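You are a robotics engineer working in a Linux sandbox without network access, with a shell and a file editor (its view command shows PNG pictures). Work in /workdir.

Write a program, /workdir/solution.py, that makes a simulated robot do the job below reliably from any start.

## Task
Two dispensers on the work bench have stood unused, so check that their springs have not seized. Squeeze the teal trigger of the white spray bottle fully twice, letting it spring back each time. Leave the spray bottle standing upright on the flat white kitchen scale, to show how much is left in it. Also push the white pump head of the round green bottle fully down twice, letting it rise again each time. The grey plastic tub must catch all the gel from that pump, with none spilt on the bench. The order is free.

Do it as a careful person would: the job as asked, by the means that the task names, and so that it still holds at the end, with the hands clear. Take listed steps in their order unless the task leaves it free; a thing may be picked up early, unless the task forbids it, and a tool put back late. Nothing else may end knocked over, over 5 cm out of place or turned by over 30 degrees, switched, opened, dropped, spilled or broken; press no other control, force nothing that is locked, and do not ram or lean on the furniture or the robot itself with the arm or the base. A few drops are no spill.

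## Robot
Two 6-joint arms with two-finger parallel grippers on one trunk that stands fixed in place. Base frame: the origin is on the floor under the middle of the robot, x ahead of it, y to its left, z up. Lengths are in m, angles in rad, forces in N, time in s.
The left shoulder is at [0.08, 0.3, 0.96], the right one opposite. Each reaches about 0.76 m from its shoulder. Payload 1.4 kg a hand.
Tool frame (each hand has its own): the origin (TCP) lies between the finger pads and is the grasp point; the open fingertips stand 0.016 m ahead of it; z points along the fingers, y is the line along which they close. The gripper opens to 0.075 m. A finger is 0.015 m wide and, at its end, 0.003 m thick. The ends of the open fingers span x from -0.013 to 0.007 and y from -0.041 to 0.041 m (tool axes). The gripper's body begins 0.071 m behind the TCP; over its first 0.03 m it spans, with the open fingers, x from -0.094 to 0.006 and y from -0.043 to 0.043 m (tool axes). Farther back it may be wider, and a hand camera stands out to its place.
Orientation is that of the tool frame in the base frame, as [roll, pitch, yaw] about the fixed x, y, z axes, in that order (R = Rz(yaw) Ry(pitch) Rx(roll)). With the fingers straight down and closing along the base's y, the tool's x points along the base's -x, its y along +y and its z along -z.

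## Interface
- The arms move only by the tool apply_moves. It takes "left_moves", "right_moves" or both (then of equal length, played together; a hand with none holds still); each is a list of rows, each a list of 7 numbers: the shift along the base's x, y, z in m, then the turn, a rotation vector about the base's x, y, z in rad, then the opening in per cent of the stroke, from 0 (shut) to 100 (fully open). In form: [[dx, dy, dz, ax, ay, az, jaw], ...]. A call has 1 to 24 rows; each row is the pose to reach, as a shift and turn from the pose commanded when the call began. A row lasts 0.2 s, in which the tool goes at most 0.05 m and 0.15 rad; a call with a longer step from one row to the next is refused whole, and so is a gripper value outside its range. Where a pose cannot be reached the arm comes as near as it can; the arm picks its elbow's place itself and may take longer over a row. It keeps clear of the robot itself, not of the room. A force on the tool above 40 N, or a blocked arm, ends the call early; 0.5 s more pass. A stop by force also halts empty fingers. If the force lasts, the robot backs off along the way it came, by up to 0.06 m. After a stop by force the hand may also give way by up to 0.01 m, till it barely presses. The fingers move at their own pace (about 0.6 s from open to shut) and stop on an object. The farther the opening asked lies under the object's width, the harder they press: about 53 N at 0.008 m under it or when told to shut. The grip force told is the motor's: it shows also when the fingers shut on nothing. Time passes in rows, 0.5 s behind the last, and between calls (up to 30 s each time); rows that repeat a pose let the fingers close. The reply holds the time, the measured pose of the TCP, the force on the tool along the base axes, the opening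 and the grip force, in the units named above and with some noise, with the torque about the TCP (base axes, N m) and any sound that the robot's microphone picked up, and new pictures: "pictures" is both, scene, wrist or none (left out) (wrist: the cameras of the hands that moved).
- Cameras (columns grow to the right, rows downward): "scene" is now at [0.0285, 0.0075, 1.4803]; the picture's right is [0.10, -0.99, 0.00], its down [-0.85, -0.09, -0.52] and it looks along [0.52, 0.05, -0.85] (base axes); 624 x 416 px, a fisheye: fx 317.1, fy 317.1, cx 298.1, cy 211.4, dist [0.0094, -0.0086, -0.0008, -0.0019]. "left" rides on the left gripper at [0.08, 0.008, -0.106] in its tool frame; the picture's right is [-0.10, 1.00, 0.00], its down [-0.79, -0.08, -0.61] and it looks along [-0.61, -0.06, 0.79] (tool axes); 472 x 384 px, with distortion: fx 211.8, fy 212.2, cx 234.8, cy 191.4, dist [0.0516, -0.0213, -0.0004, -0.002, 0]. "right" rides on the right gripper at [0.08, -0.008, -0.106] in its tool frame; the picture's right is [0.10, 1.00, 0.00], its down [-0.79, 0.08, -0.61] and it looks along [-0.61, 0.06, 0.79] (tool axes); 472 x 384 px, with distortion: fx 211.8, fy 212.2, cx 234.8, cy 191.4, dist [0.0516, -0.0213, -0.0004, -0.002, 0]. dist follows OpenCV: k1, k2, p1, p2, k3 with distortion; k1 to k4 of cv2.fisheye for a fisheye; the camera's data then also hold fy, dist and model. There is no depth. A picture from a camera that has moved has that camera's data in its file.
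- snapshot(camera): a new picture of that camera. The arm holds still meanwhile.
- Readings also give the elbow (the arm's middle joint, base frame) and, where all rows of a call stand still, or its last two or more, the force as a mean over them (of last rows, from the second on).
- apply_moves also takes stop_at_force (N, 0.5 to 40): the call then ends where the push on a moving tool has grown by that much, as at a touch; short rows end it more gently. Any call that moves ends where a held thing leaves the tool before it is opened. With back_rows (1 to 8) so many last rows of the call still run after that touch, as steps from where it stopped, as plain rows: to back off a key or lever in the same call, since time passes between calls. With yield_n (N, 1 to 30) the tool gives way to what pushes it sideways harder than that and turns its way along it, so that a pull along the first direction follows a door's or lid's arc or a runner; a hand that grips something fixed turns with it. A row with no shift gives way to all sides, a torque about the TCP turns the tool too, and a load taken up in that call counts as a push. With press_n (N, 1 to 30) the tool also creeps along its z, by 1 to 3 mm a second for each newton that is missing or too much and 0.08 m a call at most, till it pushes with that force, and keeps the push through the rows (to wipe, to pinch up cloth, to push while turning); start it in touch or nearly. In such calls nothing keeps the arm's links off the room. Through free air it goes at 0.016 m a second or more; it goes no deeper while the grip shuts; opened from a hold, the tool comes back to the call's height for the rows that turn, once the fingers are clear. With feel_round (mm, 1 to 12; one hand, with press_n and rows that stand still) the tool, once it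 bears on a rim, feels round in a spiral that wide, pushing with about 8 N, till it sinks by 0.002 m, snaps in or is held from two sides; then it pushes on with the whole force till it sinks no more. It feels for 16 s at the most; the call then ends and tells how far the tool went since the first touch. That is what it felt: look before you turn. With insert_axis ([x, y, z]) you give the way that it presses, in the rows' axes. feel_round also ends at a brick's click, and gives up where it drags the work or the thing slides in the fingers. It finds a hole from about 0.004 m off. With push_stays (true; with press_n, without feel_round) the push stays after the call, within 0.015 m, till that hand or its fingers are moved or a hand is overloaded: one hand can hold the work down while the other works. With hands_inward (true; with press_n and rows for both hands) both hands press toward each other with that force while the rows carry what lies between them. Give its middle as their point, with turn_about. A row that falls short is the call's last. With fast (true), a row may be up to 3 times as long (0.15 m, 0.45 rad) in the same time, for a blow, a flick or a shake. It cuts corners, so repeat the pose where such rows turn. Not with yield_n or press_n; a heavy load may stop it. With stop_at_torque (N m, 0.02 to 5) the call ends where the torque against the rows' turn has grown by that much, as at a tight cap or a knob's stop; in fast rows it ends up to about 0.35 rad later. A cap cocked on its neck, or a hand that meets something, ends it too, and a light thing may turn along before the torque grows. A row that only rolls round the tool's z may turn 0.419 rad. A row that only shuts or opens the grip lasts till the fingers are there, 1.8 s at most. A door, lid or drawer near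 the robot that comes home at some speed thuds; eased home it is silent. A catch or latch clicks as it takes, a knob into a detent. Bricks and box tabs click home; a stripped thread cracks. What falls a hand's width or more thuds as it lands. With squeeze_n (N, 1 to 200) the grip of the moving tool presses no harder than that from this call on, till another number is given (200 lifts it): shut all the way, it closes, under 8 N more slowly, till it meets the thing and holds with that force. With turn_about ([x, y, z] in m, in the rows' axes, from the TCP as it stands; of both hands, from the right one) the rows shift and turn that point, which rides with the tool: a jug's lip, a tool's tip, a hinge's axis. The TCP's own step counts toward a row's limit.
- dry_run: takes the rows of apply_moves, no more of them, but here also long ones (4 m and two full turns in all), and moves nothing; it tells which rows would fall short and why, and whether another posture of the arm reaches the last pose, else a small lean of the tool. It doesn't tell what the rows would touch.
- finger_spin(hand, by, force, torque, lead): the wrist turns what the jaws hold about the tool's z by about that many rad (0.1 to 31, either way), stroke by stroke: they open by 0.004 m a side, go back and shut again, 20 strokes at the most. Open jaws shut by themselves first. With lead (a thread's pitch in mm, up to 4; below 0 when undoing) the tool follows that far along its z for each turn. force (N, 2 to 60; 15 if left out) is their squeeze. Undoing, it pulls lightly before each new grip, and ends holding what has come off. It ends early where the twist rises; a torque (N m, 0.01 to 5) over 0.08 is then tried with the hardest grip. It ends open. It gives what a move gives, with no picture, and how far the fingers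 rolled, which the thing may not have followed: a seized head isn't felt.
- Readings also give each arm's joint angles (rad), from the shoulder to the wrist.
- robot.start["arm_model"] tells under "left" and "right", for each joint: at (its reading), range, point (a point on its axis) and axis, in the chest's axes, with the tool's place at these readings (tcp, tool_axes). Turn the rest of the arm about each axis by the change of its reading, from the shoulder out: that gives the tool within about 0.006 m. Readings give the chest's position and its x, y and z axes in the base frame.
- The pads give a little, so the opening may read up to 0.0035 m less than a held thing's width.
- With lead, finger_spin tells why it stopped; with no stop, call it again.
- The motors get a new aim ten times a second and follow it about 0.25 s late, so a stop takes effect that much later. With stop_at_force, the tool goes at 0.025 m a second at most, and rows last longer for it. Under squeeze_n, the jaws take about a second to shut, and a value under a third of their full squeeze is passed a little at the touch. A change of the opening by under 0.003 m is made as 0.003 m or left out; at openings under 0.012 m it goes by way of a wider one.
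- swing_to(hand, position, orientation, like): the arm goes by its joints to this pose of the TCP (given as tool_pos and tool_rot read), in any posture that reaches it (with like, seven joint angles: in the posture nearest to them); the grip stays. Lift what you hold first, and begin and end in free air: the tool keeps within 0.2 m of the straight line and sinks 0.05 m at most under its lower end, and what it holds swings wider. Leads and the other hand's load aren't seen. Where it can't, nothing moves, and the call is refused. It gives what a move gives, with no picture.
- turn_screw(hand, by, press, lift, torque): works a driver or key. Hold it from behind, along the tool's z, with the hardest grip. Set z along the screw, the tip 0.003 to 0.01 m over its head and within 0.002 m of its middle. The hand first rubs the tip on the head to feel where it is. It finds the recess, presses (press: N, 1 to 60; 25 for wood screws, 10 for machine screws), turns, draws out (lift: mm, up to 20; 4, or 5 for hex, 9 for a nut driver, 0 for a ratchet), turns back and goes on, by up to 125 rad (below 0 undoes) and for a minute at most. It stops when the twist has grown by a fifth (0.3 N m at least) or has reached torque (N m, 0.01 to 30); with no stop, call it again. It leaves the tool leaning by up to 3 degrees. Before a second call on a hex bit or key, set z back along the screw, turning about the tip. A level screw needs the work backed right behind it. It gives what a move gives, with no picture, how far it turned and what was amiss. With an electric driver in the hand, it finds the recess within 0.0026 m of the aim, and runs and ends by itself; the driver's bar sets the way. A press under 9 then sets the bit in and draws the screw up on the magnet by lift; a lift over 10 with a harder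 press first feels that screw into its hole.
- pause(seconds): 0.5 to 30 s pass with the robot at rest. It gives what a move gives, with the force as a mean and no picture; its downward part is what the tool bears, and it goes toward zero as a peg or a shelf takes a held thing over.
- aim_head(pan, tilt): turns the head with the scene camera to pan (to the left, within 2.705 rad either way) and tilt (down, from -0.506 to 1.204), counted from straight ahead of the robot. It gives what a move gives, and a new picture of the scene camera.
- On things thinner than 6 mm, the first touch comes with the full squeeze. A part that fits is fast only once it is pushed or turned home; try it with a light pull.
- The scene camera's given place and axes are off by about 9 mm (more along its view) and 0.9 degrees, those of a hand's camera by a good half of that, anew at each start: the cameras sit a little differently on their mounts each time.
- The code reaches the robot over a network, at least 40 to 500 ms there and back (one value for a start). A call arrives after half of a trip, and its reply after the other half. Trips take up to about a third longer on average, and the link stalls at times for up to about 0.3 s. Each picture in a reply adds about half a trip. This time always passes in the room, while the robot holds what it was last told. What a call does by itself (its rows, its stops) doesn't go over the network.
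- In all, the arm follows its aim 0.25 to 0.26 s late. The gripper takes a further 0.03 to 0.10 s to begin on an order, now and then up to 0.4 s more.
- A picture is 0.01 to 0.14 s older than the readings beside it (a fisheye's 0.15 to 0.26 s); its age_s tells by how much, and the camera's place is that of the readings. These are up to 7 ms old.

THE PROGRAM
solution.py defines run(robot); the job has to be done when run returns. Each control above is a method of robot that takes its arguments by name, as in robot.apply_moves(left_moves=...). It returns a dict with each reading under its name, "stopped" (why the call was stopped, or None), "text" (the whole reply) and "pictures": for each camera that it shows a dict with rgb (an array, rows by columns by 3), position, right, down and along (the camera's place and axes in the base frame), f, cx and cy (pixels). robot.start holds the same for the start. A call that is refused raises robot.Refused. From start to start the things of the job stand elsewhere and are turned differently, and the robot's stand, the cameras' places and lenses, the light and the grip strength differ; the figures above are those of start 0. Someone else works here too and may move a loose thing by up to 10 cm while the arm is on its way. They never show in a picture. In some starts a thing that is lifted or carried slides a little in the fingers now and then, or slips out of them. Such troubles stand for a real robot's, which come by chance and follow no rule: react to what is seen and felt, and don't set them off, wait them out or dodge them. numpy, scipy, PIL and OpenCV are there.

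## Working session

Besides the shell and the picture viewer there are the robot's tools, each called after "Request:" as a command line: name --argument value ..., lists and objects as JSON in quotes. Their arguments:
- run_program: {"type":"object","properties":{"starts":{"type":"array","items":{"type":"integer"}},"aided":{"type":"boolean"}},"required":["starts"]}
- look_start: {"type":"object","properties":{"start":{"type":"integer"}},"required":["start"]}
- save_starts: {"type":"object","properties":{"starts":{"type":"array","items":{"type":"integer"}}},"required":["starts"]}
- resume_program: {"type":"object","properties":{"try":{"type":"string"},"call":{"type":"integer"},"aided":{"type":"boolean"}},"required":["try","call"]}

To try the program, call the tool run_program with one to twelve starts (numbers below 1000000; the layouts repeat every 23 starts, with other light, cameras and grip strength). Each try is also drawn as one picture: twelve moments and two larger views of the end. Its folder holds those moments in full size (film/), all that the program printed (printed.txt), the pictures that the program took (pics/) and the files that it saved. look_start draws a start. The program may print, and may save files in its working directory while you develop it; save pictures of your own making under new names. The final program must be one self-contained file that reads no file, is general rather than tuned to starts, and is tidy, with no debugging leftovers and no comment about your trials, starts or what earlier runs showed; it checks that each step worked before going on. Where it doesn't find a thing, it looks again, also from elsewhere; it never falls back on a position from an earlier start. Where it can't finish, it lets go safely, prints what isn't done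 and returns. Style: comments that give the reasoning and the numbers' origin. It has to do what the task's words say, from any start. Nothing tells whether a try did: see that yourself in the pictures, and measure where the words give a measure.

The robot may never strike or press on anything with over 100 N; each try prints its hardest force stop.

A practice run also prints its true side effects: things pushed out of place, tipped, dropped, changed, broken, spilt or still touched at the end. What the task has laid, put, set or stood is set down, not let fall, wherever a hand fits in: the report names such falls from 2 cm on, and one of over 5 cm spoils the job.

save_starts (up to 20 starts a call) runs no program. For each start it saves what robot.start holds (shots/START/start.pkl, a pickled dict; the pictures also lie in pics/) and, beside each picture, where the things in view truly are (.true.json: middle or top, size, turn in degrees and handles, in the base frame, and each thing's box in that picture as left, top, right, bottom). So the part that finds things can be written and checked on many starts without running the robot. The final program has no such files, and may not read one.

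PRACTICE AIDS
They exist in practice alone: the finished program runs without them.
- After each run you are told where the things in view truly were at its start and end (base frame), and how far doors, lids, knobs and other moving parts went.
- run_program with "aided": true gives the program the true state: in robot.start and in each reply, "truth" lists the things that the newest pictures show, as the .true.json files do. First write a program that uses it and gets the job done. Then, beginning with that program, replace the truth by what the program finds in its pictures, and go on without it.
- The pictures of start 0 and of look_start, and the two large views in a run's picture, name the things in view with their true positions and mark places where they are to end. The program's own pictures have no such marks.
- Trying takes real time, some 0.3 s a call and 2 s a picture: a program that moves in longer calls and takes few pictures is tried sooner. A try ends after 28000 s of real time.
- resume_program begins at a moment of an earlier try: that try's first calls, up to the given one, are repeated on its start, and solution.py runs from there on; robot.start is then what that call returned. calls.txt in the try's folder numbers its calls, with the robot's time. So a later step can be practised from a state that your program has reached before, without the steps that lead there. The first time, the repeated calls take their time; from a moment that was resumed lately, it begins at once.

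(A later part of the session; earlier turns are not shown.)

```bash
cd /workdir && sed -n 1,520p solution.py
```

```text
"""Pump the gel bottle twice, stand the spray bottle on the scale and squeeze its trigger twice.

Every thing is a small solid model whose outline is fitted to the pictures. The scene camera finds
the things to about a centimetre. The arms' readings are off by as much again, so each contact is
made from the hand's own camera, which sees the thing and the fingers in the same picture.
Lengths are in m and angles in rad, except in the models, which are drawn in mm.
"""
from itertools import islice

import cv2
import numpy as np
from scipy.ndimage import gaussian_filter1d
from scipy.spatial import ConvexHull
from scipy.spatial.transform import Rotation

UP = np.array([0.0, 0.0, 1.0])
LEVEL = np.array([[0.0, 0, 1], [0, 1, 0], [-1, 0, 0]])  # tool axes: fingers ahead, camera underneath


class Setback(Exception):
    """A step did not go as it should; the hand withdraws and the things are looked for anew."""


def turn(vector):
    return Rotation.from_rotvec(vector).as_matrix()


def turn_y(angle):
    return turn([0, angle, 0])


def turn_z(angle):
    return turn([0, 0, angle])


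def rotation_vector(matrix):
    return Rotation.from_matrix(matrix).as_rotvec()


def pointing(heading, dip=0.0, roll=0.0):
    """Tool axes for fingers that point along a heading, dipped below level and rolled."""
    return turn_z(heading) @ turn_y(dip) @ LEVEL @ turn_z(roll)


def wrap(angle):
    return (angle + np.pi) % (2 * np.pi) - np.pi


def ramp(value, low, high):
    return np.clip((value - low) / (high - low), 0, 1)


# ---------------------------------------------------------------- shapes of the things

class Part:
    """A convex solid of one colour, given by points in mm."""

    def __init__(self, colour, points, moves=False):
        hull = ConvexHull(np.array(points, float) / 1000)
        self.colour, self.moves = colour, moves
        self.corners = hull.points[hull.vertices]
        self.planes = np.unique(hull.equations.round(7), axis=0)

    def entry(self, eye, rays):
        """How far along each ray it enters the solid; infinite where it misses."""
        slope = rays @ self.planes[:, :3].T
        slope[np.abs(slope) < 1e-9] = 1e-9
        cut = -(self.planes[:, :3] @ eye + self.planes[:, 3]) / slope
        enter = np.where(slope < 0, cut, 0).max(1)
        leave = np.where(slope > 0, cut, np.inf).min(1)
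        return np.where(enter < leave, enter, np.inf)


def rings(*sections, power=2.0, at=(0, 0), count=20):
    """Level ovals (height, half length[, half width]); a power over 2 makes them boxier."""
    angle = np.arange(count) * 2 * np.pi / count
    x, y = (np.sign(v) * np.abs(v) ** (2 / power) for v in (np.cos(angle), np.sin(angle)))
    return [(at[0] + s[1] * u, at[1] + s[-1] * v, s[0]) for s in sections for u, v in zip(x, y)]


def slab(half_width, *profile):
    """A side profile of (x, z) corners, drawn out to both sides."""
    return [(x, side * half_width, z) for x, z in profile for side in (-1, 1)]


def plates(radius, *sections):
    """Level rectangles (height, half length, half width) with rounded corners."""
    return [(i * (a - radius + radius * np.cos(t)), j * (b - radius + radius * np.sin(t)), height)
            for height, a, b in sections for i in (-1, 1) for j in (-1, 1) for t in np.linspace(0, np.pi / 2, 5)]


class Model:
    """Parts that make a thing. Its pose is [x, y, z of the anchor, yaw, lean about x, about y, travel].

    The anchor lies on the upright axis, `height` above the foot. `joint` gives the moving parts' turn
    and shift for a travel, from 0 at rest to 1 at the stop.
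    """

    def __init__(self, name, parts, height=0.0, joint=None):
        self.name, self.parts, self.height, self.joint = name, parts, height, joint

    def frame(self, pose):
        """Axes of the thing and the place of its foot."""
        axes = turn([pose[4], pose[5], 0]) @ turn_z(pose[3])
        return axes, pose[:3] - self.height * axes[:, 2]

    def frames(self, pose):
        axes, foot = self.frame(pose)
        twist, shift = self.joint(pose[6]) if self.joint else (np.eye(3), np.zeros(3))
        return (axes, foot), (axes @ twist, foot + axes @ shift)

    def solids(self, pose):
        frames = self.frames(pose)
        return [(part, *frames[part.moves]) for part in self.parts]

    def locate(self, pose, points, moving):
        fixed, moved = (points @ axes.T + origin for axes, origin in self.frames(pose))
        return np.where(moving[:, None], moved, fixed)


def trigger_swing(travel):
    """The trigger swings 20 degrees about a pin in the head."""
    twist, pin = turn_y(np.radians(20) * travel), np.array([0.032, 0, 0.248])
    return twist, pin - twist @ pin


def pump_stroke(travel):
    """The pump head sinks by 13 mm."""
    return np.eye(3), -0.013 * travel * UP


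def fingers(gap):
    """The two wedge-shaped fingers in the tool frame, as (x, y beyond the opening, z)."""
    tip = [(6.3, 0.5, 15.5), (6.3, 3.4, 15.5), (-4, 0.5, 15.5), (-10.3, 0.5, 10)]
    kink = [(7, 0.5, -12), (7, 7.5, -12), (-26.8, 0.5, -12)]
    root = [(7, 0.5, -52), (7, 24.2, -52), (-58, 0.5, -52)]
    return Model("fingers", [Part("black", [(x, side * (500 * gap + y), z) for x, y, z in points])
                             for side in (-1, 1) for points in (tip + kink, kink + root)])


# The sizes were measured from the things' outlines. x runs toward the nozzle or spout, and on the
# scale away from its display.
PALM = Part("palm", slab(75, (7, -60), (7, -110), (-90, -110), (-90, -60)))
SPRAY = Model("spray bottle", [
    Part("white", rings((0, 46.6, 24.5), (8, 53, 28), (86, 54.2, 28.8), (106.4, 53.1, 28.8), power=2.3)),
    Part("white", rings((106.4, 53.1, 28.8), (125, 43.3, 24.5), (145, 33.3, 19.8), power=2.3)),  # shoulder
    Part("white", rings((145, 33.3, 19.8), power=2.3) + rings((165, 22.5, 20.2), (183, 13.4, 14.5))),
    Part("white", rings((183, 13.6), (209.5, 13.6))),  # neck
    Part("teal", rings((209.5, 15.5), (228, 15.5))),  # collar
    Part("teal", rings((228, 10), (240, 10))),
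    Part("white", slab(11.5, (-39.5, 231.8), (-33.7, 226.8), (-14.5, 240), (-14.5, 269), (-19, 269), (-30.7, 262))),
    Part("white", slab(11.5, (-14.5, 240), (9.2, 240), (43.5, 250.8), (43.5, 270.3), (-14.5, 269))),
    Part("teal", slab(7.3, (43.5, 253.5), (56.8, 253.5), (56.8, 267.1), (43.5, 267.1))),  # nozzle
    Part("teal", slab(6.4, (33.5, 243), (39.9, 243), (45.7, 221), (40.6, 221)), moves=True),  # trigger
    Part("teal", slab(6.4, (40.6, 221), (45.7, 221), (43, 203), (38.8, 203)), moves=True),
], height=0.215, joint=trigger_swing)
PUMP = Model("pump bottle", [
    Part("green", rings((0, 44), (4, 47), (104.8, 47), (111, 43.8), (129.4, 15.9), count=28)),
    Part("green", rings((129.4, 15.9), (141, 15.9))),  # collar
    Part("white", rings((141, 5.2), (168.7, 5.2), count=12), moves=True),  # stem
    Part("white", rings((168.7, 16.7), (181.3, 16.7), (185, 11.6)), moves=True),  # head
    Part("white", slab(2.5, (16.7, 173.2), (16.7, 178.2), (115.5, 173.4), (115.5, 178.4)), moves=True),  # spout
    Part("white", rings((163, 2), (176, 2), at=(113, 0), count=8), moves=True),
], height=0.140, joint=pump_stroke)
SCALE = Model("scale", [Part("white", plates(16, (14, 109, 84.5), (18, 109, 84.5)))], height=0.018)
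TUB = Model("tub", [Part("grey", plates(28, (0, 149, 169), (100, 153, 174)))], height=0.100)


# ---------------------------------------------------------------- finding the things in pictures

class View:
    """A picture with its camera, and a map from 0 to 1 for each colour of the models."""

    def __init__(self, picture):
        self.rgb = picture["rgb"].astype(np.float32)
        self.eye = np.array(picture["position"], float)
        self.axes = Rotation.from_matrix(np.array([picture[k] for k in ("right", "down", "along")]).T).as_matrix()
        self.lens = np.array([[picture["f"], 0, picture["cx"]], [0, picture["fy"], picture["cy"]], [0, 0, 1]])
        self.dist = np.array(picture["dist"], float)
        self.fisheye = picture["model"] == "fisheye"
        if self.fisheye:  # the scene always holds something white, which sets the exposure right
            self.rgb *= 235 / np.percentile(self.rgb.max(2), 98)
        self.screens = []  # solids that may hide the thing looked for
        # Ratios of the channels hold under changing light; soft limits allow for colour casts.
        r, g, b = cv2.split(cv2.GaussianBlur(self.rgb, (0, 0), 0.7))
        top, low = np.maximum(np.maximum(r, g), b), np.minimum(np.minimum(r, g), b)
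        plain = 1 - ramp((top - low) / (top + 10), 0.14, 0.28)
        self.maps = {
            "teal": ramp((np.minimum(g, b) - r - 0.5 * np.abs(g - b)) / (top + 15), 0.08, 0.30),
            "green": ramp((g - np.maximum(r, b)) / (g + 15), 0.05, 0.18),
            "white": plain * (ramp(top, 90, 190) if self.fisheye else ramp(top, 30, 150)),  # hands shade it
            "grey": plain * ramp(top, 40, 70),
            "black": 1 - ramp(top, 50, 130)}

    def project(self, points):
        x, y, z = np.moveaxis((points - self.eye) @ self.axes, -1, 0)
        k = self.dist
        if self.fisheye:
            off = np.hypot(x, y) + 1e-12
            angle = np.arctan2(off, z)
            gain = angle * np.polyval([k[3], k[2], k[1], k[0], 1], angle ** 2) / off
            u, v = x * gain, y * gain
        else:
            x, y = x / np.maximum(z, 1e-3), y / np.maximum(z, 1e-3)
            square = np.minimum(x * x + y * y, 3)  # beyond the picture the polynomial folds back
            gain = np.polyval([k[4], k[1], k[0], 1], square)
            u = x * gain + 2 * k[2] * x * y + k[3] * (square + 2 * x * x)
            v = y * gain + 2 * k[3] * x * y + k[2] * (square + 2 * y * y)
        return np.stack([u, v], -1) * self.lens.diagonal()[:2] + self.lens[:2, 2]

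    def rays(self, pixels):
        undistort = cv2.fisheye.undistortPoints if self.fisheye else cv2.undistortPoints
        flat = undistort(np.array(pixels, float).reshape(-1, 1, 2), self.lens, self.dist).reshape(-1, 2)
        return np.c_[flat, np.ones(len(flat))] @ self.axes.T

    def first_hit(self, solids, pixels):
        """For each pixel the index of the nearest solid, or -1."""
        rays = self.rays(pixels)
        depth = np.array([part.entry((self.eye - origin) @ axes, rays @ axes) for part, axes, origin in solids])
        return np.where(np.isfinite(depth.min(0)), depth.argmin(0), -1)


def sample(image, pixels):
    pixels = pixels.astype(np.float32)
    return cv2.remap(image, pixels[..., 0], pixels[..., 1], cv2.INTER_LINEAR, borderMode=cv2.BORDER_REPLICATE)


class Outline:
    """Points about 3 px apart where a model in a pose would show a change of colour."""

    def __init__(self, view, model, pose):
        solids = model.solids(pose)
        rims = [(index, *self.rim(view, *solid)) for index, solid in enumerate(solids)
                if ((solid[0].corners @ solid[1].T + solid[2] - view.eye) @ view.axes[:, 2]).min() > 0.01]
        self.count = 0
        if not rims:
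            return
        owner = np.concatenate([np.full(len(rim[1]), rim[0]) for rim in rims])
        points, pixels, normals = (np.concatenate([rim[k] for rim in rims]) for k in (1, 2, 3))
        everything = solids + view.screens
        colours = np.array([part.colour for part, _, _ in everything] + ["background"])
        probes = np.vstack([pixels + distance * normals for distance in (-0.7, 0.7, 2.5)])
        inner, outer, beyond = view.first_hit(everything, probes).reshape(3, -1)
        keep = (inner == owner) & (colours[outer] != colours[owner]) & (colours[beyond] != colours[owner])
        keep &= (beyond < len(solids)) & ((pixels > 4) & (pixels < np.array(view.rgb.shape[1::-1]) - 5)).all(1)
        self.points, self.pixels, self.normals = points[keep], pixels[keep], normals[keep]
        self.colour = colours[owner[keep]]
        self.moving = np.array([part.moves for part in model.parts])[owner[keep]]
        self.weight = np.where(self.colour == "teal", 3.0, 1.0)  # teal stands out against any background
        self.count = len(self.points)

    @staticmethod
    def rim(view, part, axes, origin):
        """Points on one part's silhouette, their pixels and their outward normals."""
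        seen = (part.corners @ axes.T + origin - view.eye) @ view.axes
        order = cv2.convexHull((seen[:, :2] / seen[:, 2:]).astype(np.float32), returnPoints=False).ravel()
        ring = part.corners[np.r_[order, order[0]]]
        length = np.r_[0, np.cumsum(np.linalg.norm(np.diff(view.project(ring @ axes.T + origin), axis=0), axis=1))]
        at = np.linspace(0, length[-1], int(np.clip(length[-1] / 3, 4, 120)), endpoint=False) + 1
        here, ahead = (np.stack([np.interp(s % length[-1], length, c) for c in ring.T], 1) for s in (at, at + 0.1))
        pixels = view.project(here @ axes.T + origin)
        along = view.project(ahead @ axes.T + origin) - pixels
        return here, pixels, along[:, ::-1] * [1, -1] / (np.linalg.norm(along, axis=1, keepdims=True) + 1e-12)

    def colour_at(self, view, offsets):
        places = self.pixels[:, None] + offsets
        values = np.zeros(places.shape[:2], np.float32)
        for colour in set(self.colour):
            rows = self.colour == colour
            values[rows] = sample(view.maps[colour], places[rows])
        return values

    def contrast(self, view, shifts):
        """For each shift, how much more of each part's colour lies inside the outline than outside."""
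        step = (2 if view.fisheye else 3) * self.normals[:, None]
        return self.weight @ (self.colour_at(view, shifts - step) - self.colour_at(view, shifts + step)) / self.weight.sum()

    def edges(self, view, reach):
        """Distance along each normal to the likeliest edge within reach (px), and the trust in it."""
        steps = np.arange(-reach - 2, reach + 2.1, 0.5)
        across = steps[None, :, None] * self.normals[:, None]
        along = (self.normals[:, ::-1] * [1, -1])[:, None]
        profile = sum(sample(view.rgb, self.pixels[:, None] + across + side * along) for side in (-1, 0, 1)) / 3
        slope = 2 * np.linalg.norm(gaussian_filter1d(profile, 1.3, axis=1, order=1), axis=2)
        own = self.colour_at(view, across)
        # An edge counts most where the part's colour ends; white on white still counts a little.
        gate = 0.15 * own[:, :-8] + np.clip(own[:, :-8] - own[:, 8:], 0, 1)
        before, slope, after, steps = slope[:, 3:-5], slope[:, 4:-4], slope[:, 5:-3], steps[4:-4]
        merit = np.sqrt(slope * gate) * ((slope >= before) & (slope > after))
        peak = np.arange(self.count), (merit * np.exp(-0.5 * (steps / reach) ** 2)).argmax(1)
        bend = np.maximum(2 * slope[peak] - before[peak] - after[peak], 1e-6)
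        offset = steps[peak[1]] + 0.25 * np.clip((after[peak] - before[peak]) / bend, -1, 1)
        return offset, ramp(merit[peak], 0.4, 3.0)


def refine(view, model, pose, prior, spread):
    """Robust least squares of the outline to the edges, held near the prior by its spread (0: fixed).

    Returns the pose and the match: the share of the outline that lies on a clear edge.
    """
    pose, spread = np.array(pose, float), np.array(spread, float)
    free = np.flatnonzero(spread)
    for reach in (5, 4, 3, 2, 2) if view.fisheye else (12, 10, 8, 6, 4, 3, 2, 2):
        line = Outline(view, model, pose)
        if line.count < 30:
            return pose, 0.0
        offset, trust = line.edges(view, reach)
        nudged = (model.locate(pose + 1e-3 * spread * (np.arange(7) == k), line.points, line.moving) for k in free)
        rate = np.stack([((view.project(points) - line.pixels) * line.normals).sum(1) / 1e-3 for points in nudged], 1)
        pull, step = (prior - pose)[free] / spread[free], np.zeros(len(free))
        for width in (1.0, 0.6, 0.35, 0.25):
            # Neighbouring points err together, so each counts for a third.
            weight = 0.3 * line.weight * trust / (1 + ((offset - rate @ step) / (width * reach)) ** 2) ** 2
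            step = np.linalg.solve(rate.T @ (weight[:, None] * rate) + np.eye(len(free)), rate.T @ (weight * offset) + pull)
        pose[free] += step * spread[free]
    on_edge = np.minimum(2 * trust, 1) * (np.abs(offset - rate @ step) < 1)
    # Under the hand, shade and glints hide much of the teal, so there it counts like the rest.
    return pose, np.average(on_edge, weights=line.weight if view.fisheye else None)


def slide(view, model, pose, radius):
    """Moves a pose across the picture, by up to radius px, to its best contrast. Returns both."""
    line = Outline(view, model, pose)
    if line.count < 30:
        return pose, -1.0
    steps = np.arange(-radius, radius + 1, 2)
    shifts = np.stack(np.meshgrid(steps, steps), -1).reshape(1, -1, 2)
    contrast = line.contrast(view, shifts)
    ray = view.rays(view.project(pose[:3]) + shifts[0, contrast.argmax()])[0]
    return np.r_[view.eye + ray * np.linalg.norm(pose[:3] - view.eye) / np.linalg.norm(ray), pose[3:]], contrast.max()


def best(fits):
    """The (pose, match) with the highest match."""
    return max(fits, key=lambda fit: fit[1], default=(None, -1.0))


def track(view, model, prior, spread, radius):
    """Fits a model at or near a prior pose. A moving part is tried at both ends and half way."""
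    travels = (0, 0.5, 1) if spread[6] else (prior[6],)
    guesses = [prior] + [slide(view, model, np.r_[prior[:6], travel], radius)[0] for travel in travels]
    return best(refine(view, model, guess, prior, spread) for guess in guesses)


def search(view, model, base, colour, size, likely):
    """Looks over the whole bench for a model that stands at the height `base`, in a pose that is `likely`.

    The spots that hold most of its telling colour over about `size` are tried in every turn.
    """
    height, cell = base + model.height, 0.005
    x, y = np.meshgrid(np.arange(0.28, 0.90, cell), np.arange(-0.65, 0.65, cell))
    seen = view.project(np.stack([x, y, np.full_like(x, height)], -1))
    inside = ((seen > 0) & (seen < view.rgb.shape[1::-1])).all(-1)
    plan = cv2.GaussianBlur(sample(view.maps[colour], seen) * inside, (0, 0), size / 3 / cell)
    guesses, radius = [], int(max(24, 170 * size))  # a spot may lie half a size off, at about 340 px a metre
    for _ in range(4):
        spot = np.unravel_index(plan.argmax(), plan.shape)
        plan[np.hypot(x - x[spot], y - y[spot]) < max(size / 2, 0.04)] = 0
        for yaw in np.radians(np.arange(0, 360, 15)):
            pose, _ = slide(view, model, np.array([x[spot], y[spot], height, yaw, 0, 0, 0]), radius)
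            pose[:3] = view.eye + (pose[:3] - view.eye) * (height - view.eye[2]) / (pose[2] - view.eye[2])
            guesses.append(slide(view, model, pose, 4))
    guesses.sort(key=lambda guess: -guess[1])

    def fitted(pose):  # in two passes, as one pulls in only a few pixels
        # The camera's own error (9 mm, 0.9 degrees) shows as a wrong height and lean.
        prior, spread = np.r_[pose[:2], height, pose[3:]], [0.03, 0.03, 0.012, 0.3, 0.02, 0.02, 0]
        return refine(view, model, refine(view, model, pose, prior, spread)[0], prior, spread)

    fits = (fitted(pose) for pose, _ in guesses[:30])
    return best(islice((fit for fit in fits if likely(fit[0])), 6))


# ---------------------------------------------------------------- the arms

# Links and joint ranges as in robot.start["arm_model"]: swing, shoulder, elbow, wrist bend, yaw, roll.
UPPER, FORE, WRIST, CROOK = 0.264, 0.2523, 0.074, 0.2405
TOOL = np.array([0.044, 0, 0.1664])  # from the wrist to the TCP, in tool axes
LOW = np.array([-1.5, -1.536, 0.035, -1.536, -1.536, -2.059])
HIGH = np.array([1.5, 2.059, 3.054, 1.536, 1.536, 2.059])
STIFFNESS = np.array([80, 80, 80, 10, 10, 10.0])  # N m per rad, from the joints' lag under a known push
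FRICTION = np.array([3.5, 7, 7, 7, 6, 3.5]) / 1000  # rad by which each joint stops short


class Arm:
    """One arm, steered by its joints.

    The joints are springs, so a load or a push is made by aiming each joint past its goal by just
    the angle that it will give way. `aim` is what was last commanded, `joints` what was reached.
    """

    def __init__(self, robot, side):
        self.robot, self.side = robot, side
        self.outward = 1 if side == "left" else -1
        self.shoulder = np.array([0.06, 0.3 * self.outward, 0.96])
        self.jaw, self.load, self.parked = 100, 0.0, True
        self.read(robot.start)
        self.forget()
        view = View(robot.start["pictures"][side])
        self.camera = self.axes.T @ view.axes, self.axes.T @ (view.eye - self.place)
        self.mount, self.mount_match = np.zeros(3), 0.0

    def forward(self, joints):
        swing, shoulder, elbow, bend, yaw, roll = joints
        fore, dip = shoulder + elbow - CROOK, shoulder + elbow + bend - np.pi / 2
        out = 0.02 + UPPER * np.sin(shoulder) + FORE * np.sin(fore) + WRIST * np.cos(dip)
        up = UPPER * np.cos(shoulder) + FORE * np.cos(fore) - WRIST * np.sin(dip)
        axes = turn_z(swing) @ turn_y(dip) @ turn_z(yaw) @ LEVEL @ turn_z(roll)
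        return self.shoulder + turn_z(swing) @ [out, 0, up] + axes @ TOOL, axes

    def inverse(self, place, axes):
        x, y, z = place - axes @ TOOL - self.shoulder
        swing = np.arctan2(y, x)
        along = turn_z(-swing) @ axes[:, 2]
        yaw, dip = np.arcsin(np.clip(along[1], -1, 1)), np.arctan2(-along[2], along[0])
        out, up = np.hypot(x, y) - 0.02 - WRIST * np.cos(dip), z + WRIST * np.sin(dip)
        fold = np.arccos(np.clip((out ** 2 + up ** 2 - UPPER ** 2 - FORE ** 2) / (2 * UPPER * FORE), -1, 1))
        shoulder = np.arctan2(out, up) - np.arctan2(FORE * np.sin(fold), UPPER + FORE * np.cos(fold))
        rest = (turn_z(swing) @ turn_y(dip) @ turn_z(yaw) @ LEVEL).T @ axes
        bend = dip + np.pi / 2 - shoulder - fold - CROOK
        return np.array([swing, shoulder, fold + CROOK, bend, yaw, np.arctan2(rest[1, 0], rest[0, 0])])

    def room(self, place, axes):
        """The angle left to the nearest joint limit, or to an all but straight elbow."""
        joints = self.inverse(place, axes)
        return min((joints - LOW).min(), (HIGH - joints).min(), joints[2] - CROOK - 0.3)

    def eased(self, place, axes):
        """The pose with the hand turned about the vertical by as little as leaves the joints room."""
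        turns = [turn_z(angle) @ axes for angle in sorted(np.arange(-0.6, 0.61, 0.05), key=abs)]
        return place, max(turns, key=lambda turned: min(self.room(place, turned), 0.18))

    def crosswise(self, place):
        """The heading at which a level hand lies 1.2 rad across the forearm, pointing inward.

        The wrist bears about 1.7 N m. Across the forearm a load's lever on it is 0.13 m, not 0.24 m.
        """
        x, y = (place - self.shoulder)[:2]
        return np.arctan2(y, x) + self.outward * (np.arcsin(TOOL[2] * np.sin(1.2) / np.hypot(x, y)) - 1.2)

    def give(self, joints):
        """How far each joint gives way for each newton that the hand bears upward."""
        height = self.forward(joints)[0][2]
        return np.array([self.forward(joints + step)[0][2] - height for step in 1e-5 * np.eye(6)]) / 1e-5 / STIFFNESS

    def lag(self):
        """How far the tool stands from its commanded place."""
        return np.linalg.norm(self.forward(self.aim)[0] - self.place)

    def read(self, reply):
        self.place = np.array(reply[self.side + "_tool_pos"])
        self.axes = Rotation.from_euler("xyz", reply[self.side + "_tool_rot"]).as_matrix()
        self.joints = self.inverse(self.place, self.axes)
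        self.gap = reply[self.side + "_finger_gap"]

    def forget(self):
        """Takes the place of the arm for the commanded one, as the robot does after a stop."""
        self.aim, self.bias = self.joints.copy(), np.zeros(6)

    def play(self, aims, pace=0.03, jaws=None):
        """Commands these joint angles in turn, the tool going at most `pace` a row. Returns what was heard.

        `jaws` gives an opening for each aim; the last one stays.
        """
        path, openings, heard, self.parked = [self.aim], [], "", False
        for aim, jaw in zip(np.clip(aims, LOW + 0.01, HIGH - 0.01), jaws or [self.jaw] * len(aims)):
            (p0, r0), (p1, r1) = self.forward(path[-1]), self.forward(aim)
            swept = max(np.linalg.norm(rotation_vector(r1 @ r0.T)), np.abs(aim - path[-1]).max())
            count = int(np.ceil(max(np.linalg.norm(p1 - p0) / pace, swept / 0.1, 1)))
            path += list(np.linspace(path[-1], aim, count + 1)[1:])
            openings += [jaw] * count
        self.jaw = openings[-1]
        for first in range(0, len(openings), 24):
            (p0, r0), *poses = map(self.forward, path[first:first + 25])
            rows = [[*map(float, p - p0), *map(float, rotation_vector(r @ r0.T)), jaw]
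                    for (p, r), jaw in zip(poses, openings[first:])]
            reply = self.robot.apply_moves(**{self.side + "_moves": rows})
            self.read(reply)
            heard += str(reply.get("heard", ""))
            if reply["stopped"]:
                self.forget()
                raise Setback(f"the {self.side} arm was stopped: {reply['stopped']}")
            self.aim = path[first + len(rows)]
        return heard

    def follow(self, poses, pace=0.03):
        """Moves through free air, and learns from what is left over at the end."""
        aims, goal = [], self.joints
        for pose in poses:
            last, goal = goal, self.inverse(*pose)
            aims.append(goal + self.bias + FRICTION * np.tanh((goal - last) / 0.004) + self.load * self.give(goal))
        self.play(aims, pace)
        error = goal - self.joints
        if self.load:
            give = self.give(goal)
            extra = (poses[-1][0][2] - self.place[2]) / (give ** 2 @ STIFFNESS)
            self.load = np.clip(self.load + 0.8 * extra, 1, 14)
            error -= extra * give
        self.bias += 0.6 * error / max(1, np.abs(error).max() / 0.06)  # a large one may be an obstacle's doing

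    def reach(self, place, axes, pace=0.03, way=()):
        """Goes to a pose, by way of others, and once more corrects what friction has left."""
        if self.room(place, axes) < -0.1:
            raise Setback(f"a place is out of the {self.side} arm's reach")
        self.follow([*way, (place, axes)], pace)
        if np.linalg.norm(self.place - place) > 0.0015:
            self.follow([(place, axes)], pace)

    def relax(self):
        """Stops pushing or pulling: commands the place where the arm is."""
        self.load = 0.0
        self.play([self.joints + self.bias], pace=0.015)

    def set_jaw(self, opening, shift=np.zeros(3)):
        """Moves the fingers gently, and the hand with them by a small shift. Returns what was heard."""
        step = self.inverse(self.place + shift, self.axes) - self.inverse(self.place, self.axes)
        shares = (0.25, 0.5, 0.75, 1, 1, 1)
        return self.play([self.aim + share * step for share in shares],
                         jaws=[self.jaw + share * (opening - self.jaw) for share in shares])
```

```bash
cd /workdir && sed -n 520,1046p solution.py
```

```text
    def look(self):
        """A picture of the hand's camera, placed rightly with respect to the fingers."""
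        view = View(self.robot.snapshot(camera=self.side)["pictures"][self.side])
        self.axes = view.axes @ self.camera[0].T
        self.place = view.eye - self.axes @ self.camera[1]
        view.eye -= self.axes @ self.mount
        view.screens = [(part, self.axes, self.place) for part in fingers(self.gap).parts + [PALM]]
        return view

    def calibrate(self):
        """Finds how far the camera sits off its stated place (about 5 mm) from the fingers' outline."""
        view = self.look()
        view.eye, view.axes = self.axes.T @ (view.eye - self.place) + self.mount, self.axes.T @ view.axes
        view.screens = [(PALM, np.eye(3), 0.02 * UP)]  # also over the fingers' roots, which are no plain wedges
        pose, match = track(view, fingers(self.gap), np.zeros(7), [0.005] * 3 + [0] * 4, 36)
        if match > max(self.mount_match, 0.5):
            self.mount, self.mount_match = pose[:3], match

    def sight(self, model, prior, first=False, moving=False):
        """The thing's pose as this hand sees it, in the frame of this arm's readings."""
        view = self.look()
        # Against the scene camera the readings may be 3 cm and 7 degrees off; between two sights, little.
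        wide = [0.02, 0.02, 0.02, 0.1, 0.06, 0.06, moving]
        narrow = [0.005, 0.005, 0.005, 0.06, 0.015, 0.015, moving]
        pose, match = track(view, model, prior, wide if first else narrow, 56 if first else 24)
        freed, freed_match = track(view, model, pose, wide, 24)
        if freed_match > match + 0.08:  # the thing is not where it was
            pose, match = freed, freed_match
        if match < 0.4:  # white on white, about half of the outline still shows
            raise Setback(f"the {self.side} hand does not see the {model.name} where it was")
        return pose

    def solids(self):
        """Rough shapes of hand and arm, for what they hide from the scene camera."""
        swing, shoulder = self.joints[:2]
        elbow = self.shoulder + turn_z(swing) @ [0.02 + UPPER * np.sin(shoulder), 0, UPPER * np.cos(shoulder)]
        wrist = self.place - self.axes @ TOOL
        bend = wrist - WRIST * turn_z(swing) @ turn_y(self.joints[1:4].sum() - np.pi / 2)[:, 0]
        ball = np.array(rings((-45, 25), (0, 50), (45, 25), count=8))
        links = [Part("arm", np.vstack([ball + 1000 * a, ball + 1000 * b]))
                 for a, b in ((self.shoulder, elbow), (elbow, bend), (bend, wrist), (wrist, wrist + 0.06 * self.axes[:, 2]))]
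        return ([(part, np.eye(3), np.zeros(3)) for part in links]
                + [(part, self.axes, self.place) for part in fingers(self.gap).parts + [PALM]])


# ---------------------------------------------------------------- the job

BENCH, TUB_FLOOR = 0.86, 0.004
YAW = np.eye(7)[3]  # a pose's change for a turn of 1 rad
# For each thing: height of its foot, its telling colour and that patch's size, least match of a true fit.
WANTED = {SPRAY: (BENCH, "teal", 0.04, 0.65), PUMP: (BENCH + TUB_FLOOR, "green", 0.08, 0.6),
          SCALE: (BENCH, "white", 0.17, 0.75), TUB: (BENCH, "grey", 0.3, 0.6)}
PAN = np.array([0.018, 0, 0.018])  # middle of the scale's weighing area, clear of display and key
TARE_KEY = np.array([rings((19, radius), at=(-86, -55)) for radius in (5, 15)]) / 1000  # on it and round it
OUTLET = np.array([0.113, 0, 0.163])  # of the pump's spout
PUMP_TOP = 0.185
NECK = np.array([0, 0, 0.190])  # the fingers fit between the shoulder at 183 mm and the collar at 210 mm
# Half way between the collar's back and the trigger's front. The fingers' upper edge slants; pointing
# up a little, it passes under the head's tail and still lays the flat of the pad on the trigger's knee.
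TRIGGER_GRIP, TRIGGER_DIP = np.array([0.014, 0, 0.203]), -0.1
FLEX = 0.0004  # m per N by which the links bend beyond what the readings show


def lean_of(pose):
    return turn([pose[4], pose[5], 0])


def spot(model, pose, point):
    axes, foot = model.frame(pose)
    return foot + point @ axes.T


def within(model, pose, place):
    """A place in a thing's own frame."""
    axes, foot = model.frame(pose)
    return (place - foot) @ axes


def backed(pose, distance):
    place, axes = pose
    return place - distance * axes[:, 2], axes


def right_way_round(view, scale, before):
    """The scale's pose with its dark key at the right end; where that is hidden, turned as before.

    None if neither tells: without the key, a pale folded cloth looks just the same.
    """
    def keyed(way):  # the key is about half as bright as the top
        key, top = np.median(sample(view.rgb.mean(2), view.project(spot(SCALE, way, TARE_KEY))), axis=1)
        return key < 0.8 * top and top > 120

    ways = scale, scale + np.pi * YAW
    if keyed(ways[0]) != keyed(ways[1]):
        return max(ways, key=keyed)
    return None if before is None else max(ways, key=lambda way: np.cos(way[3] - before[3]))


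def slid_or(fit, view, before):
    """The best of a given fit of the spray bottle and of those where it has slid and swung in the fingers."""
    loose = [0.02, 0.02, 0.02, 0.15, 0.08, 0.08, 0]
    fit = best([fit, track(view, SPRAY, before - np.r_[0.03 * UP, np.zeros(4)], loose, 24)])
    steps = np.diag([0, 0, 0, 0.25, 0.12, 0.12, 0])[3:6]  # in yaw and lean, twice what a fit pulls in
    for _ in range(2):
        fit = best([fit] + [track(view, SPRAY, fit[0] + step, loose, 14) for step in (*steps, *-steps)])
    return fit


def on_scale(bottle, scale):
    """Upright, with its whole foot (93 mm long) on the weighing area (140 mm wide)."""
    foot = within(SCALE, scale, spot(SPRAY, bottle, np.zeros(3))) - PAN
    return np.abs(foot[:2]).max() < 0.023 and np.hypot(*(bottle - scale)[4:6]) < 0.08


def ground_under(bottle, scale):
    """How high above the bench the bottle would stand if let down; None over the scale's edge."""
    foot = np.array([(0, 0, 0)] + rings((0, 50, 28))) / 1000
    inside = (np.array([0.109, 0.0845]) - np.abs(within(SCALE, scale, spot(SPRAY, bottle, foot))[:, :2])).min(1)
    return SCALE.height if inside[0] > 0.025 else 0.0 if inside.max() < 0 else None


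def over_tub(pump, tub):
    """How far inside the tub's walls the gel will fall."""
    return (np.array([0.146, 0.167]) - np.abs(within(TUB, tub, spot(PUMP, pump, OUTLET))[:2])).min()


class Job:
    def __init__(self, robot):
        self.robot = robot
        self.left, self.right = Arm(robot, "left"), Arm(robot, "right")
        self.pumps = self.squeezes = 0
        self.weighed = False
        self.opening = 100  # with which the left hand went round the spray bottle, and comes away again
        self.neck_level = None  # height of the left hand at the neck of the bottle that it has set down
        self.tried = []  # headings from which the spray bottle's neck was approached in vain
        self.seen = {}  # latest pose of each thing by the scene camera
        self.eye = None  # where that camera was

    # ------------------------------------------------------------ looking

    def prepare(self, arm):
        """Lifts a hand straight up (it may hang inside the tub) and calibrates its camera."""
        arm.reach(np.r_[arm.place[:2], max(arm.place[2], 1.0)], pointing(0, 1.4))
        arm.calibrate()
        self.park(arm)
        if arm.mount_match < 0.8:  # a dark background hides the black fingers; here it is another one
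            arm.calibrate()

    def travel(self, arm, place, axes):
        """A long move with all joints turning evenly, but drawn back where that would sweep the spray bottle."""
        def near(place, axes):  # the nozzle stands out by 57 mm, the open fingers by 44 mm
            hand = np.linspace(place, place - 0.15 * axes[:, 2], 6)
            return SPRAY in self.seen and np.linalg.norm((hand - self.seen[SPRAY][:3])[:, :2], axis=1).min() < 0.14

        way = []
        for joints in np.linspace(arm.joints, arm.inverse(place, axes), 10)[1:-1]:
            drawn = [backed(arm.forward(joints), distance) for distance in np.arange(0, 0.2, 0.005)]
            way.append(next((pose for pose in drawn if not near(*pose)), drawn[-1]))
        arm.reach(place, axes, way=way)

    def park(self, arm, aside=0.33):
        """Near the robot and high, where the hand hides nothing on the bench."""
        self.travel(arm, np.array([0.36, aside * arm.outward, 1.13]), pointing(0, 0.5))
        if np.abs(arm.aim - arm.joints).max() > 0.04:  # more than friction: a stop has shifted the command
            arm.forget()
        arm.parked = True

    def look(self, *models):
        """Takes a scene picture and returns those of the things that it shows."""
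        view = View(self.robot.snapshot(camera="scene")["pictures"]["scene"])
        view.screens = self.left.solids() + self.right.solids()
        found, self.eye = {}, view.eye
        for model in models:  # tall things first, as they hide the flat ones
            base, colour, size, least = WANTED[model]
            before, pose, match = self.seen.get(model), None, 0.0

            def likely(pose):
                if before is not None:  # someone may have moved it by 10 cm
                    return np.linalg.norm((pose - before)[:2]) < 0.14
                return model is not SCALE or right_way_round(view, pose, None) is not None

            if before is not None:
                pose, match = track(view, model, before, [0.015, 0.015, 0.012, 0.1, 0.04, 0.04, 0], 14)
            if match < least + 0.15:
                other = search(view, model, base, colour, size, likely)
                if model is SPRAY and before is not None:
                    other = slid_or(other, view, before)
                if other[1] > match + 0.08:  # only a clearly better fit shows that the thing has moved
                    pose, match = other
            if match > least:
                if model is SCALE:
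                    pose = right_way_round(view, pose, before)
                found[model] = self.seen[model] = pose
                view.screens += model.solids(pose)
        return found

    def survey(self, *models):
        """Finds the things, if need be with the hands moved aside, the head turned, and anywhere on the bench."""
        found = {}
        for pan, tilt, aside in ((0, 0.8, None), (0, 0.8, 0.48), (0.4, 0.8, None), (-0.4, 0.8, None), (0, 1.05, None)):
            if aside:
                self.park(self.left, aside)
                self.park(self.right, aside)
            self.robot.aim_head(pan=pan, tilt=tilt)
            found.update(self.look(*models))
            if len(found) == len(models):
                return [found[model] for model in models]
            if aside:  # no hand hides it, so where it last stood tells nothing
                for model in set(models) - set(found):
                    self.seen.pop(model, None)
        raise Setback("cannot find the " + " and the ".join(model.name for model in models if model not in found))

    def ranged(self, model, other, height):
        """A thing's pose, moved along the line of sight till its foot is this high above another's.

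        Its size in the picture tells its distance only within 2 cm, too little to compare two things.
        """
        pose = self.seen[model]
        ray = pose[:3] - self.eye
        rise = height - within(other, self.seen[other], spot(model, pose, np.zeros(3)))[2]
        return pose + np.r_[ray * rise / ray[2], np.zeros(4)]

    def line_up(self, arm, model, pose, target, tolerance, moving=False):
        """Moves to target(pose) and looks, till the hand is where it should be by what it sees."""
        for _ in range(3):
            arm.reach(*arm.eased(*target(pose)), pace=0.02)
            before, pose = pose, arm.sight(model, pose, moving=moving)
            if np.linalg.norm(pose[:3] - before[:3]) > 0.02:
                raise Setback(f"the {model.name} has moved")
            if np.linalg.norm(target(pose)[0] - arm.place) < tolerance:
                break
        if np.linalg.norm(target(pose)[0] - arm.place) > tolerance + 0.003:
            raise Setback(f"the {arm.side} hand does not come in line with the {model.name}")
        return pose

    # ------------------------------------------------------------ the pump

    def pump(self):
        """Presses the head with the side of the shut fingers, from the right.

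        Fingers that point down would fold the weak wrist; lying level and turned well across the
        forearm they load it least, and their camera sees the stem.
        """
        arm = self.right
        pose, _ = self.survey(PUMP, TUB)
        top = spot(PUMP, pose, PUMP_TOP * UP)
        headings = [h for h in np.radians(np.arange(-20, 100)) if arm.room(top, pointing(h, roll=np.pi / 2)) > 0.19]
        if not headings:
            raise Setback("the pump is out of reach")

        def touch(pose, above=0.0):
            # The flat part of the lower finger's side has its middle 3 mm beside, 5 mm under and 4 mm ahead of the TCP.
            axes = lean_of(pose) @ pointing(headings[-1], roll=np.pi / 2)
            return spot(PUMP, pose, (PUMP_TOP + above) * UP) + axes @ [0.003, 0.005, -0.004], axes

        arm.jaw = 0
        self.travel(arm, *arm.eased(*backed(touch(pose, 0.065), 0.04)))
        pose = arm.sight(PUMP, pose, first=True)
        pose = self.line_up(arm, PUMP, pose, lambda p: touch(p, 0.025), 0.003, moving=True)
        while self.pumps < 2:
            if len(self.look(PUMP, TUB)) < 2 or over_tub(self.ranged(PUMP, TUB, TUB_FLOOR), self.seen[TUB]) < 0.012:
                raise Setback("the spout is not seen to be over the tub")
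            self.press(pose, touch(pose))
            arm.play([arm.inverse(*touch(pose, 0.03)) + arm.bias], pace=0.02)
            arm.jaw = 0
            pose = self.line_up(arm, PUMP, pose, lambda p: touch(p, 0.025), 0.003, moving=True)
            if pose[6] > 0.2:
                self.robot.pause(seconds=3)
                if arm.sight(PUMP, pose, moving=True)[6] > 0.2:
                    raise Setback("the pump head does not rise again")

    def press(self, pose, touch):
        """One stroke, in stages, watching the stem."""
        arm = self.right

        def push(force):
            goal = arm.inverse(touch[0] - (0.013 * min(force / 20, 1) + 0.0003 * force) * UP, touch[1])
            arm.play([goal + arm.bias - force * arm.give(goal)] * 3, pace=0.02)
            return arm.sight(PUMP, pose - np.r_[FLEX * force * UP, np.zeros(4)], moving=True)[6]

        force = 12
        depths = [push(force)]
        if depths[0] < 0.12:
            raise Setback("the finger has missed the pump head")
        try:
            for lag in (0.114, 0.132):  # at about 0.14 m the arm counts as blocked
                force = min(force + (lag - arm.lag()) / (arm.give(arm.joints) ** 2 @ STIFFNESS), 29)
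                depths.append(push(force))
            # The picture tells the depth within 0.8 mm; one more push from that near reaches the stop.
            while min(depths[-2:]) < 0.94 and arm.lag() < 0.138 and arm.jaw < 48:
                arm.jaw += 12  # drives the lower finger on by 4.5 mm, while friction holds the joints
                depths.append(push(force))
        finally:
            self.pumps += max(depths) > 0.8  # the dose is out: a further stroke would be one too many
        if max(depths) <= 0.8:
            raise Setback("the pump head did not go all the way down")

    # ------------------------------------------------------------ the spray bottle

    def spray_step(self):
        """Does what is next for the spray bottle, or confirms that it stands on the scale, squeezed."""
        bottle, scale = self.survey(SPRAY, SCALE)
        raised = self.ranged(SPRAY, SCALE, SCALE.height)
        if ground_under(raised, scale):
            bottle = self.seen[SPRAY] = raised
        self.weighed = on_scale(bottle, scale)
        if self.weighed and self.squeezes >= 2:
            return
        ease, angle = self.trigger_side(bottle)
        ready, self.weighed = self.weighed and ease > 0.05, False
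        if ready:
            self.squeeze(bottle, angle)
        else:
            self.weigh(bottle, ground_under(bottle, scale) or 0.0)

    def ease_of(self, place, heading, dip=0.0):
        """Joint room of the left arm over the last 4 cm to a grip, less if its camera nears the tub."""
        pose = place, pointing(heading, dip)
        ease = min(self.left.room(*pose), self.left.room(*backed(pose, 0.04)), 0.3)
        if TUB in self.seen:
            for distance in (0.1, 0.18):  # the camera hangs as low as the rim
                beside = (np.abs(within(TUB, self.seen[TUB], backed(pose, distance)[0])[:2]) - [0.153, 0.174]).max()
                ease = min(ease, 8 * (beside - 0.02))
        return ease

    def trigger_side(self, bottle):
        """The ease of squeezing from the better side, and that side's angle from the nozzle."""
        grip = spot(SPRAY, bottle, TRIGGER_GRIP)
        return max((self.ease_of(grip, bottle[3] + side, TRIGGER_DIP), side) for side in (-np.pi / 2, np.pi / 2))

    def close_in(self, pose, point, angle, dip, opening, tolerance):
        """Brings the open left hand round a point of the spray bottle, at an angle from the nozzle."""
        arm = self.left

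        def target(pose, back=0.0, dip=dip):
            return backed((spot(SPRAY, pose, point), lean_of(pose) @ pointing(pose[3] + angle, dip)), back)

        arm.jaw = self.opening = opening
        self.travel(arm, *arm.eased(*target(pose, 0.125, 0.25)))  # dipped, as the camera looks upward
        pose = arm.sight(SPRAY, pose, first=True)
        pose = self.line_up(arm, SPRAY, pose, lambda p: target(p, 0.075, 0.08 + dip / 2), 0.006)
        pose = self.line_up(arm, SPRAY, pose, lambda p: target(p, 0.04), tolerance)
        return self.line_up(arm, SPRAY, pose, target, tolerance), target

    def grasp(self, bottle):
        """Shuts the left hand on the neck, from behind, in front or a side."""
        arm, neck = self.left, spot(SPRAY, bottle, NECK)

        def merit(angle):
            heading, skew = bottle[3] + angle, abs(wrap(4 * angle)) / 4
            repeats = sum(abs(wrap(heading - old)) < 0.4 for old in self.tried)
            return (self.ease_of(neck, heading) - 0.5 * skew - 0.1 * repeats
                    - 0.1 * abs(wrap(heading - arm.crosswise(neck))))

        angle = max((k * np.pi / 2 + skew for k in range(4) for skew in np.linspace(-0.3, 0.3, 9)), key=merit)
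        if self.ease_of(neck, bottle[3] + angle) < -0.15:
            raise Setback("the spray bottle is out of reach")
        self.tried.append(bottle[3] + angle)
        # From the side, one finger has to pass between neck and trigger: 50 mm leave 11 mm each way.
        self.close_in(bottle, NECK, angle, 0.0, 66 if abs(np.sin(angle)) > 0.7 else 100, 0.003)
        arm.set_jaw(0)
        if not 0.022 < arm.gap < 0.037:  # the neck is 27 mm thick, the collar 31 mm
            raise Setback("the fingers have not shut on the bottle's neck")
        self.tried.pop()

    def carry(self, shift=np.zeros(3), tilt=np.zeros(3), turned=None):
        """Moves the held bottle in a straight line and notes where it should be."""
        arm = self.left
        place, axes = arm.place, arm.axes
        if turned is None:  # so that the hand ends crosswise
            turned = wrap(arm.crosswise(place + shift) - np.arctan2(axes[1, 2], axes[0, 2]))
        shares = np.linspace(0, 1, int(max(np.linalg.norm(shift) / 0.015, abs(turned) / 0.07)) + 2)[1:]
        way = [(place + share * shift, turn_z(share * turned) @ turn(share * tilt) @ axes) for share in shares]
        arm.follow(way, pace=0.02)
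        if arm.load and np.linalg.norm(arm.place - way[-1][0]) > 0.003:
            arm.reach(*way[-1], pace=0.012)
        self.seen[SPRAY] = self.seen[SPRAY] + np.r_[arm.place - place, turned, tilt[:2], 0]

    def sinking(self, gap):
        """Looks at the held bottle and tells how far it has slid down since the fingers had this gap."""
        expected = self.seen[SPRAY][:3]
        if SPRAY not in self.look(SPRAY, SCALE):  # in one picture, so that the camera's own error drops out
            return 0.025 * (abs(self.left.gap - gap) > 0.0012)  # the fingers have left the neck for the collar
        ray, expected = self.seen[SPRAY][:3] - self.eye, expected - self.eye
        sunk = expected[2] - ray[2] * (ray[:2] @ expected[:2]) / (ray[:2] @ ray[:2])
        return sunk if sunk > 0.007 else 0.0  # up to 5 mm come from the errors of the readings

    def weigh(self, bottle, ground):
        """Takes the bottle by its neck and stands it on the scale, in short legs and low all the way."""
        arm = self.left
        hover = np.array([0.006, 0.003, 0.016])  # relieved of the weight, the hand draws back by some mm
        self.grasp(bottle)
        free_bias, height, slid = arm.bias.copy(), ground, 0.0
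        weight = 7.0  # a first guess; the arm's sag tells the rest
        self.carry()  # turned while it still stands, as the straight wrist cannot lift it
        self.look(SPRAY, SCALE)
        level = arm.place[2] - height  # of the hand, with the bottle's foot on the bench
        try:
            for _ in range(20):
                bottle, scale = self.ranged(SPRAY, SCALE, height), self.seen[SCALE]
                self.seen[SPRAY], ground = bottle, ground_under(bottle, scale)
                if slid > 0.012 and ground is not None:  # across the scale's edge it could not stand
                    raise Setback("the spray bottle slides in the fingers")
                shift = spot(SCALE, scale, PAN + NECK + hover) - spot(SPRAY, bottle, NECK)
                tilt, way = np.r_[(scale - bottle)[4:6], 0], np.linalg.norm(shift[:2])
                if way < 0.008 and np.linalg.norm(tilt) < 0.04:
                    break
                shift[:2] *= 0 if shift[2] > 0.008 else min(0.05 / way, 1)
                arm.load, gap = weight, arm.gap
                self.carry(shift, tilt)
                if arm.gap < 0.012:
                    raise Setback("the spray bottle has slipped out of the fingers")
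                weight = max(arm.load, 0.9 * weight)  # the load falls off if the foot comes to rest
                slid += self.sinking(gap)
                height = arm.place[2] - FLEX * arm.load - level - slid
        finally:
            self.set_down(max(height - (ground or 0.0), 0.0), free_bias)
            if arm.gap > 0.012:
                self.neck_level = level + (ground or 0.0)
                self.straighten()
        if self.squeezes < 2:
            self.present_trigger()

    def set_down(self, drop, free_bias):
        """Lowers the hand and then stops bearing the weight: the soft joints do the rest."""
        arm = self.left
        if arm.gap > 0.012:  # not if it has slipped out
            goal = arm.inverse(arm.place - (drop + FLEX * arm.load) * UP, arm.axes)
            arm.play([goal + arm.bias + 0.7 * arm.load * arm.give(goal), goal + free_bias, goal + free_bias], pace=0.01)
            self.seen[SPRAY] = self.seen[SPRAY] - np.r_[drop * UP, np.zeros(4)]
        arm.bias = free_bias
        arm.relax()

    def straighten(self):
        """Rights the bottle about its foot if it has swung in the fingers; let go, it might topple."""
        for _ in range(3):
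            if SPRAY not in self.look(SPRAY, SCALE):
                break
            tilt = np.r_[(self.seen[SCALE] - self.seen[SPRAY])[4:6], 0]
            if np.linalg.norm(tilt) < 0.06:
                break
            self.carry(np.cross(tilt, SPRAY.height * UP), tilt, turned=0.0)
            self.left.relax()

    def present_trigger(self):
        """Turns the standing bottle by the least angle that lets the hand squeeze it, give or take 0.1 rad."""
        arm = self.left

        def merit(angle):
            ease = min(self.trigger_side(self.seen[SPRAY] + (angle + slack) * YAW)[0] for slack in (-0.1, 0.1))
            return min(ease, arm.room(arm.place, turn_z(angle) @ arm.axes), 0.12) - 0.02 * abs(angle)

        self.carry(turned=max(np.linspace(-1.6, 1.6, 65), key=merit))
        arm.relax()

    def squeeze(self, bottle, angle):
        """Squeezes the trigger against the collar, from the side."""
        arm = self.left
        point = TRIGGER_GRIP - 0.002 * turn_z(angle)[:, 0]  # any deeper, and the finger would brush the tail
        pose, target = self.close_in(bottle, point, angle, TRIGGER_DIP, 100, 0.0022)
        while self.squeezes < 2:
            if np.linalg.norm(rotation_vector(target(pose)[1] @ arm.axes.T)) > 0.15:
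                raise Setback("the fingers are askew to the trigger")
            # Collar and trigger span 61 mm at rest and 51 mm at the stop, so their middle moves back by 5 mm.
            # The openings are 48, 44 and 40 mm: harder only as needed, lest the trigger be spun off the pad.
            follow = -0.005 * SPRAY.frame(pose)[0][:, 0]
            try:
                full = "click" in arm.set_jaw(64, follow) or any("click" in arm.set_jaw(jaw) for jaw in (59, 53))
                full = full or arm.gap < 0.055 and arm.sight(SPRAY, pose, moving=True)[6] > 0.85
                self.squeezes += full
            finally:
                arm.set_jaw(100, -follow)
            pose = arm.sight(SPRAY, pose, moving=True)
            if not full:
                raise Setback("the trigger did not go all the way")
            if pose[6] > 0.4:
                raise Setback("the trigger does not spring back")
            if self.squeezes < 2:
                pose = self.line_up(arm, SPRAY, np.r_[pose[:6], 0], target, 0.0022)

    # ------------------------------------------------------------ leaving

    def withdraw(self, arm):
        """Lets go, takes the hand out the way it came, and parks it."""
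        if arm is self.right:
            arm.relax()
            arm.follow([arm.eased(*backed((arm.place + 0.05 * UP, arm.axes), 0.03))])
        else:
            # After a slide the fingers lie right under the bottle's head and would hook it: back to the neck first.
            level, self.neck_level = self.neck_level or arm.place[2], None
            if arm.jaw < self.opening:
                arm.jaw = min(arm.gap / 0.00075, self.opening)
                arm.set_jaw(self.opening, (level - arm.place[2]) * UP)
            if abs(level - arm.place[2]) > 0.006:
                arm.reach(np.r_[arm.place[:2], level], arm.axes, pace=0.01)
            arm.follow([arm.eased(*backed((arm.place, arm.axes), d)) for d in (0.03, 0.06, 0.09)], pace=0.02)
        self.park(arm)

    def attempt(self, step, arm):
        """Runs a step and leaves the hand clear, however the step went."""
        def leave():
            if not arm.parked:
                self.withdraw(arm)

        for action in (step, leave, leave):  # once more if the hand is stopped on its way out
            try:
                action()
            except (Setback, self.robot.Refused) as setback:
                print("setback:", setback)


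def run(robot):
    job = Job(robot)
    for arm in (job.left, job.right):
        job.attempt(lambda: job.prepare(arm), arm)
    # Each attempt looks first and takes up the work where it stands; the spare ones are for setbacks.
    for _ in range(5):
        if job.pumps < 2:
            job.attempt(job.pump, job.right)
    for _ in range(12):
        if not (job.weighed and job.squeezes >= 2):
            job.attempt(job.spray_step, job.left)
    undone = [text for text, done in ((f"the pump was pushed {job.pumps} of 2 times", job.pumps >= 2),
                                      (f"the trigger was squeezed {job.squeezes} of 2 times", job.squeezes >= 2),
                                      ("the spray bottle was not seen on the scale", job.weighed)) if not done]
    print("not done: " + "; ".join(undone) if undone else "done")
```

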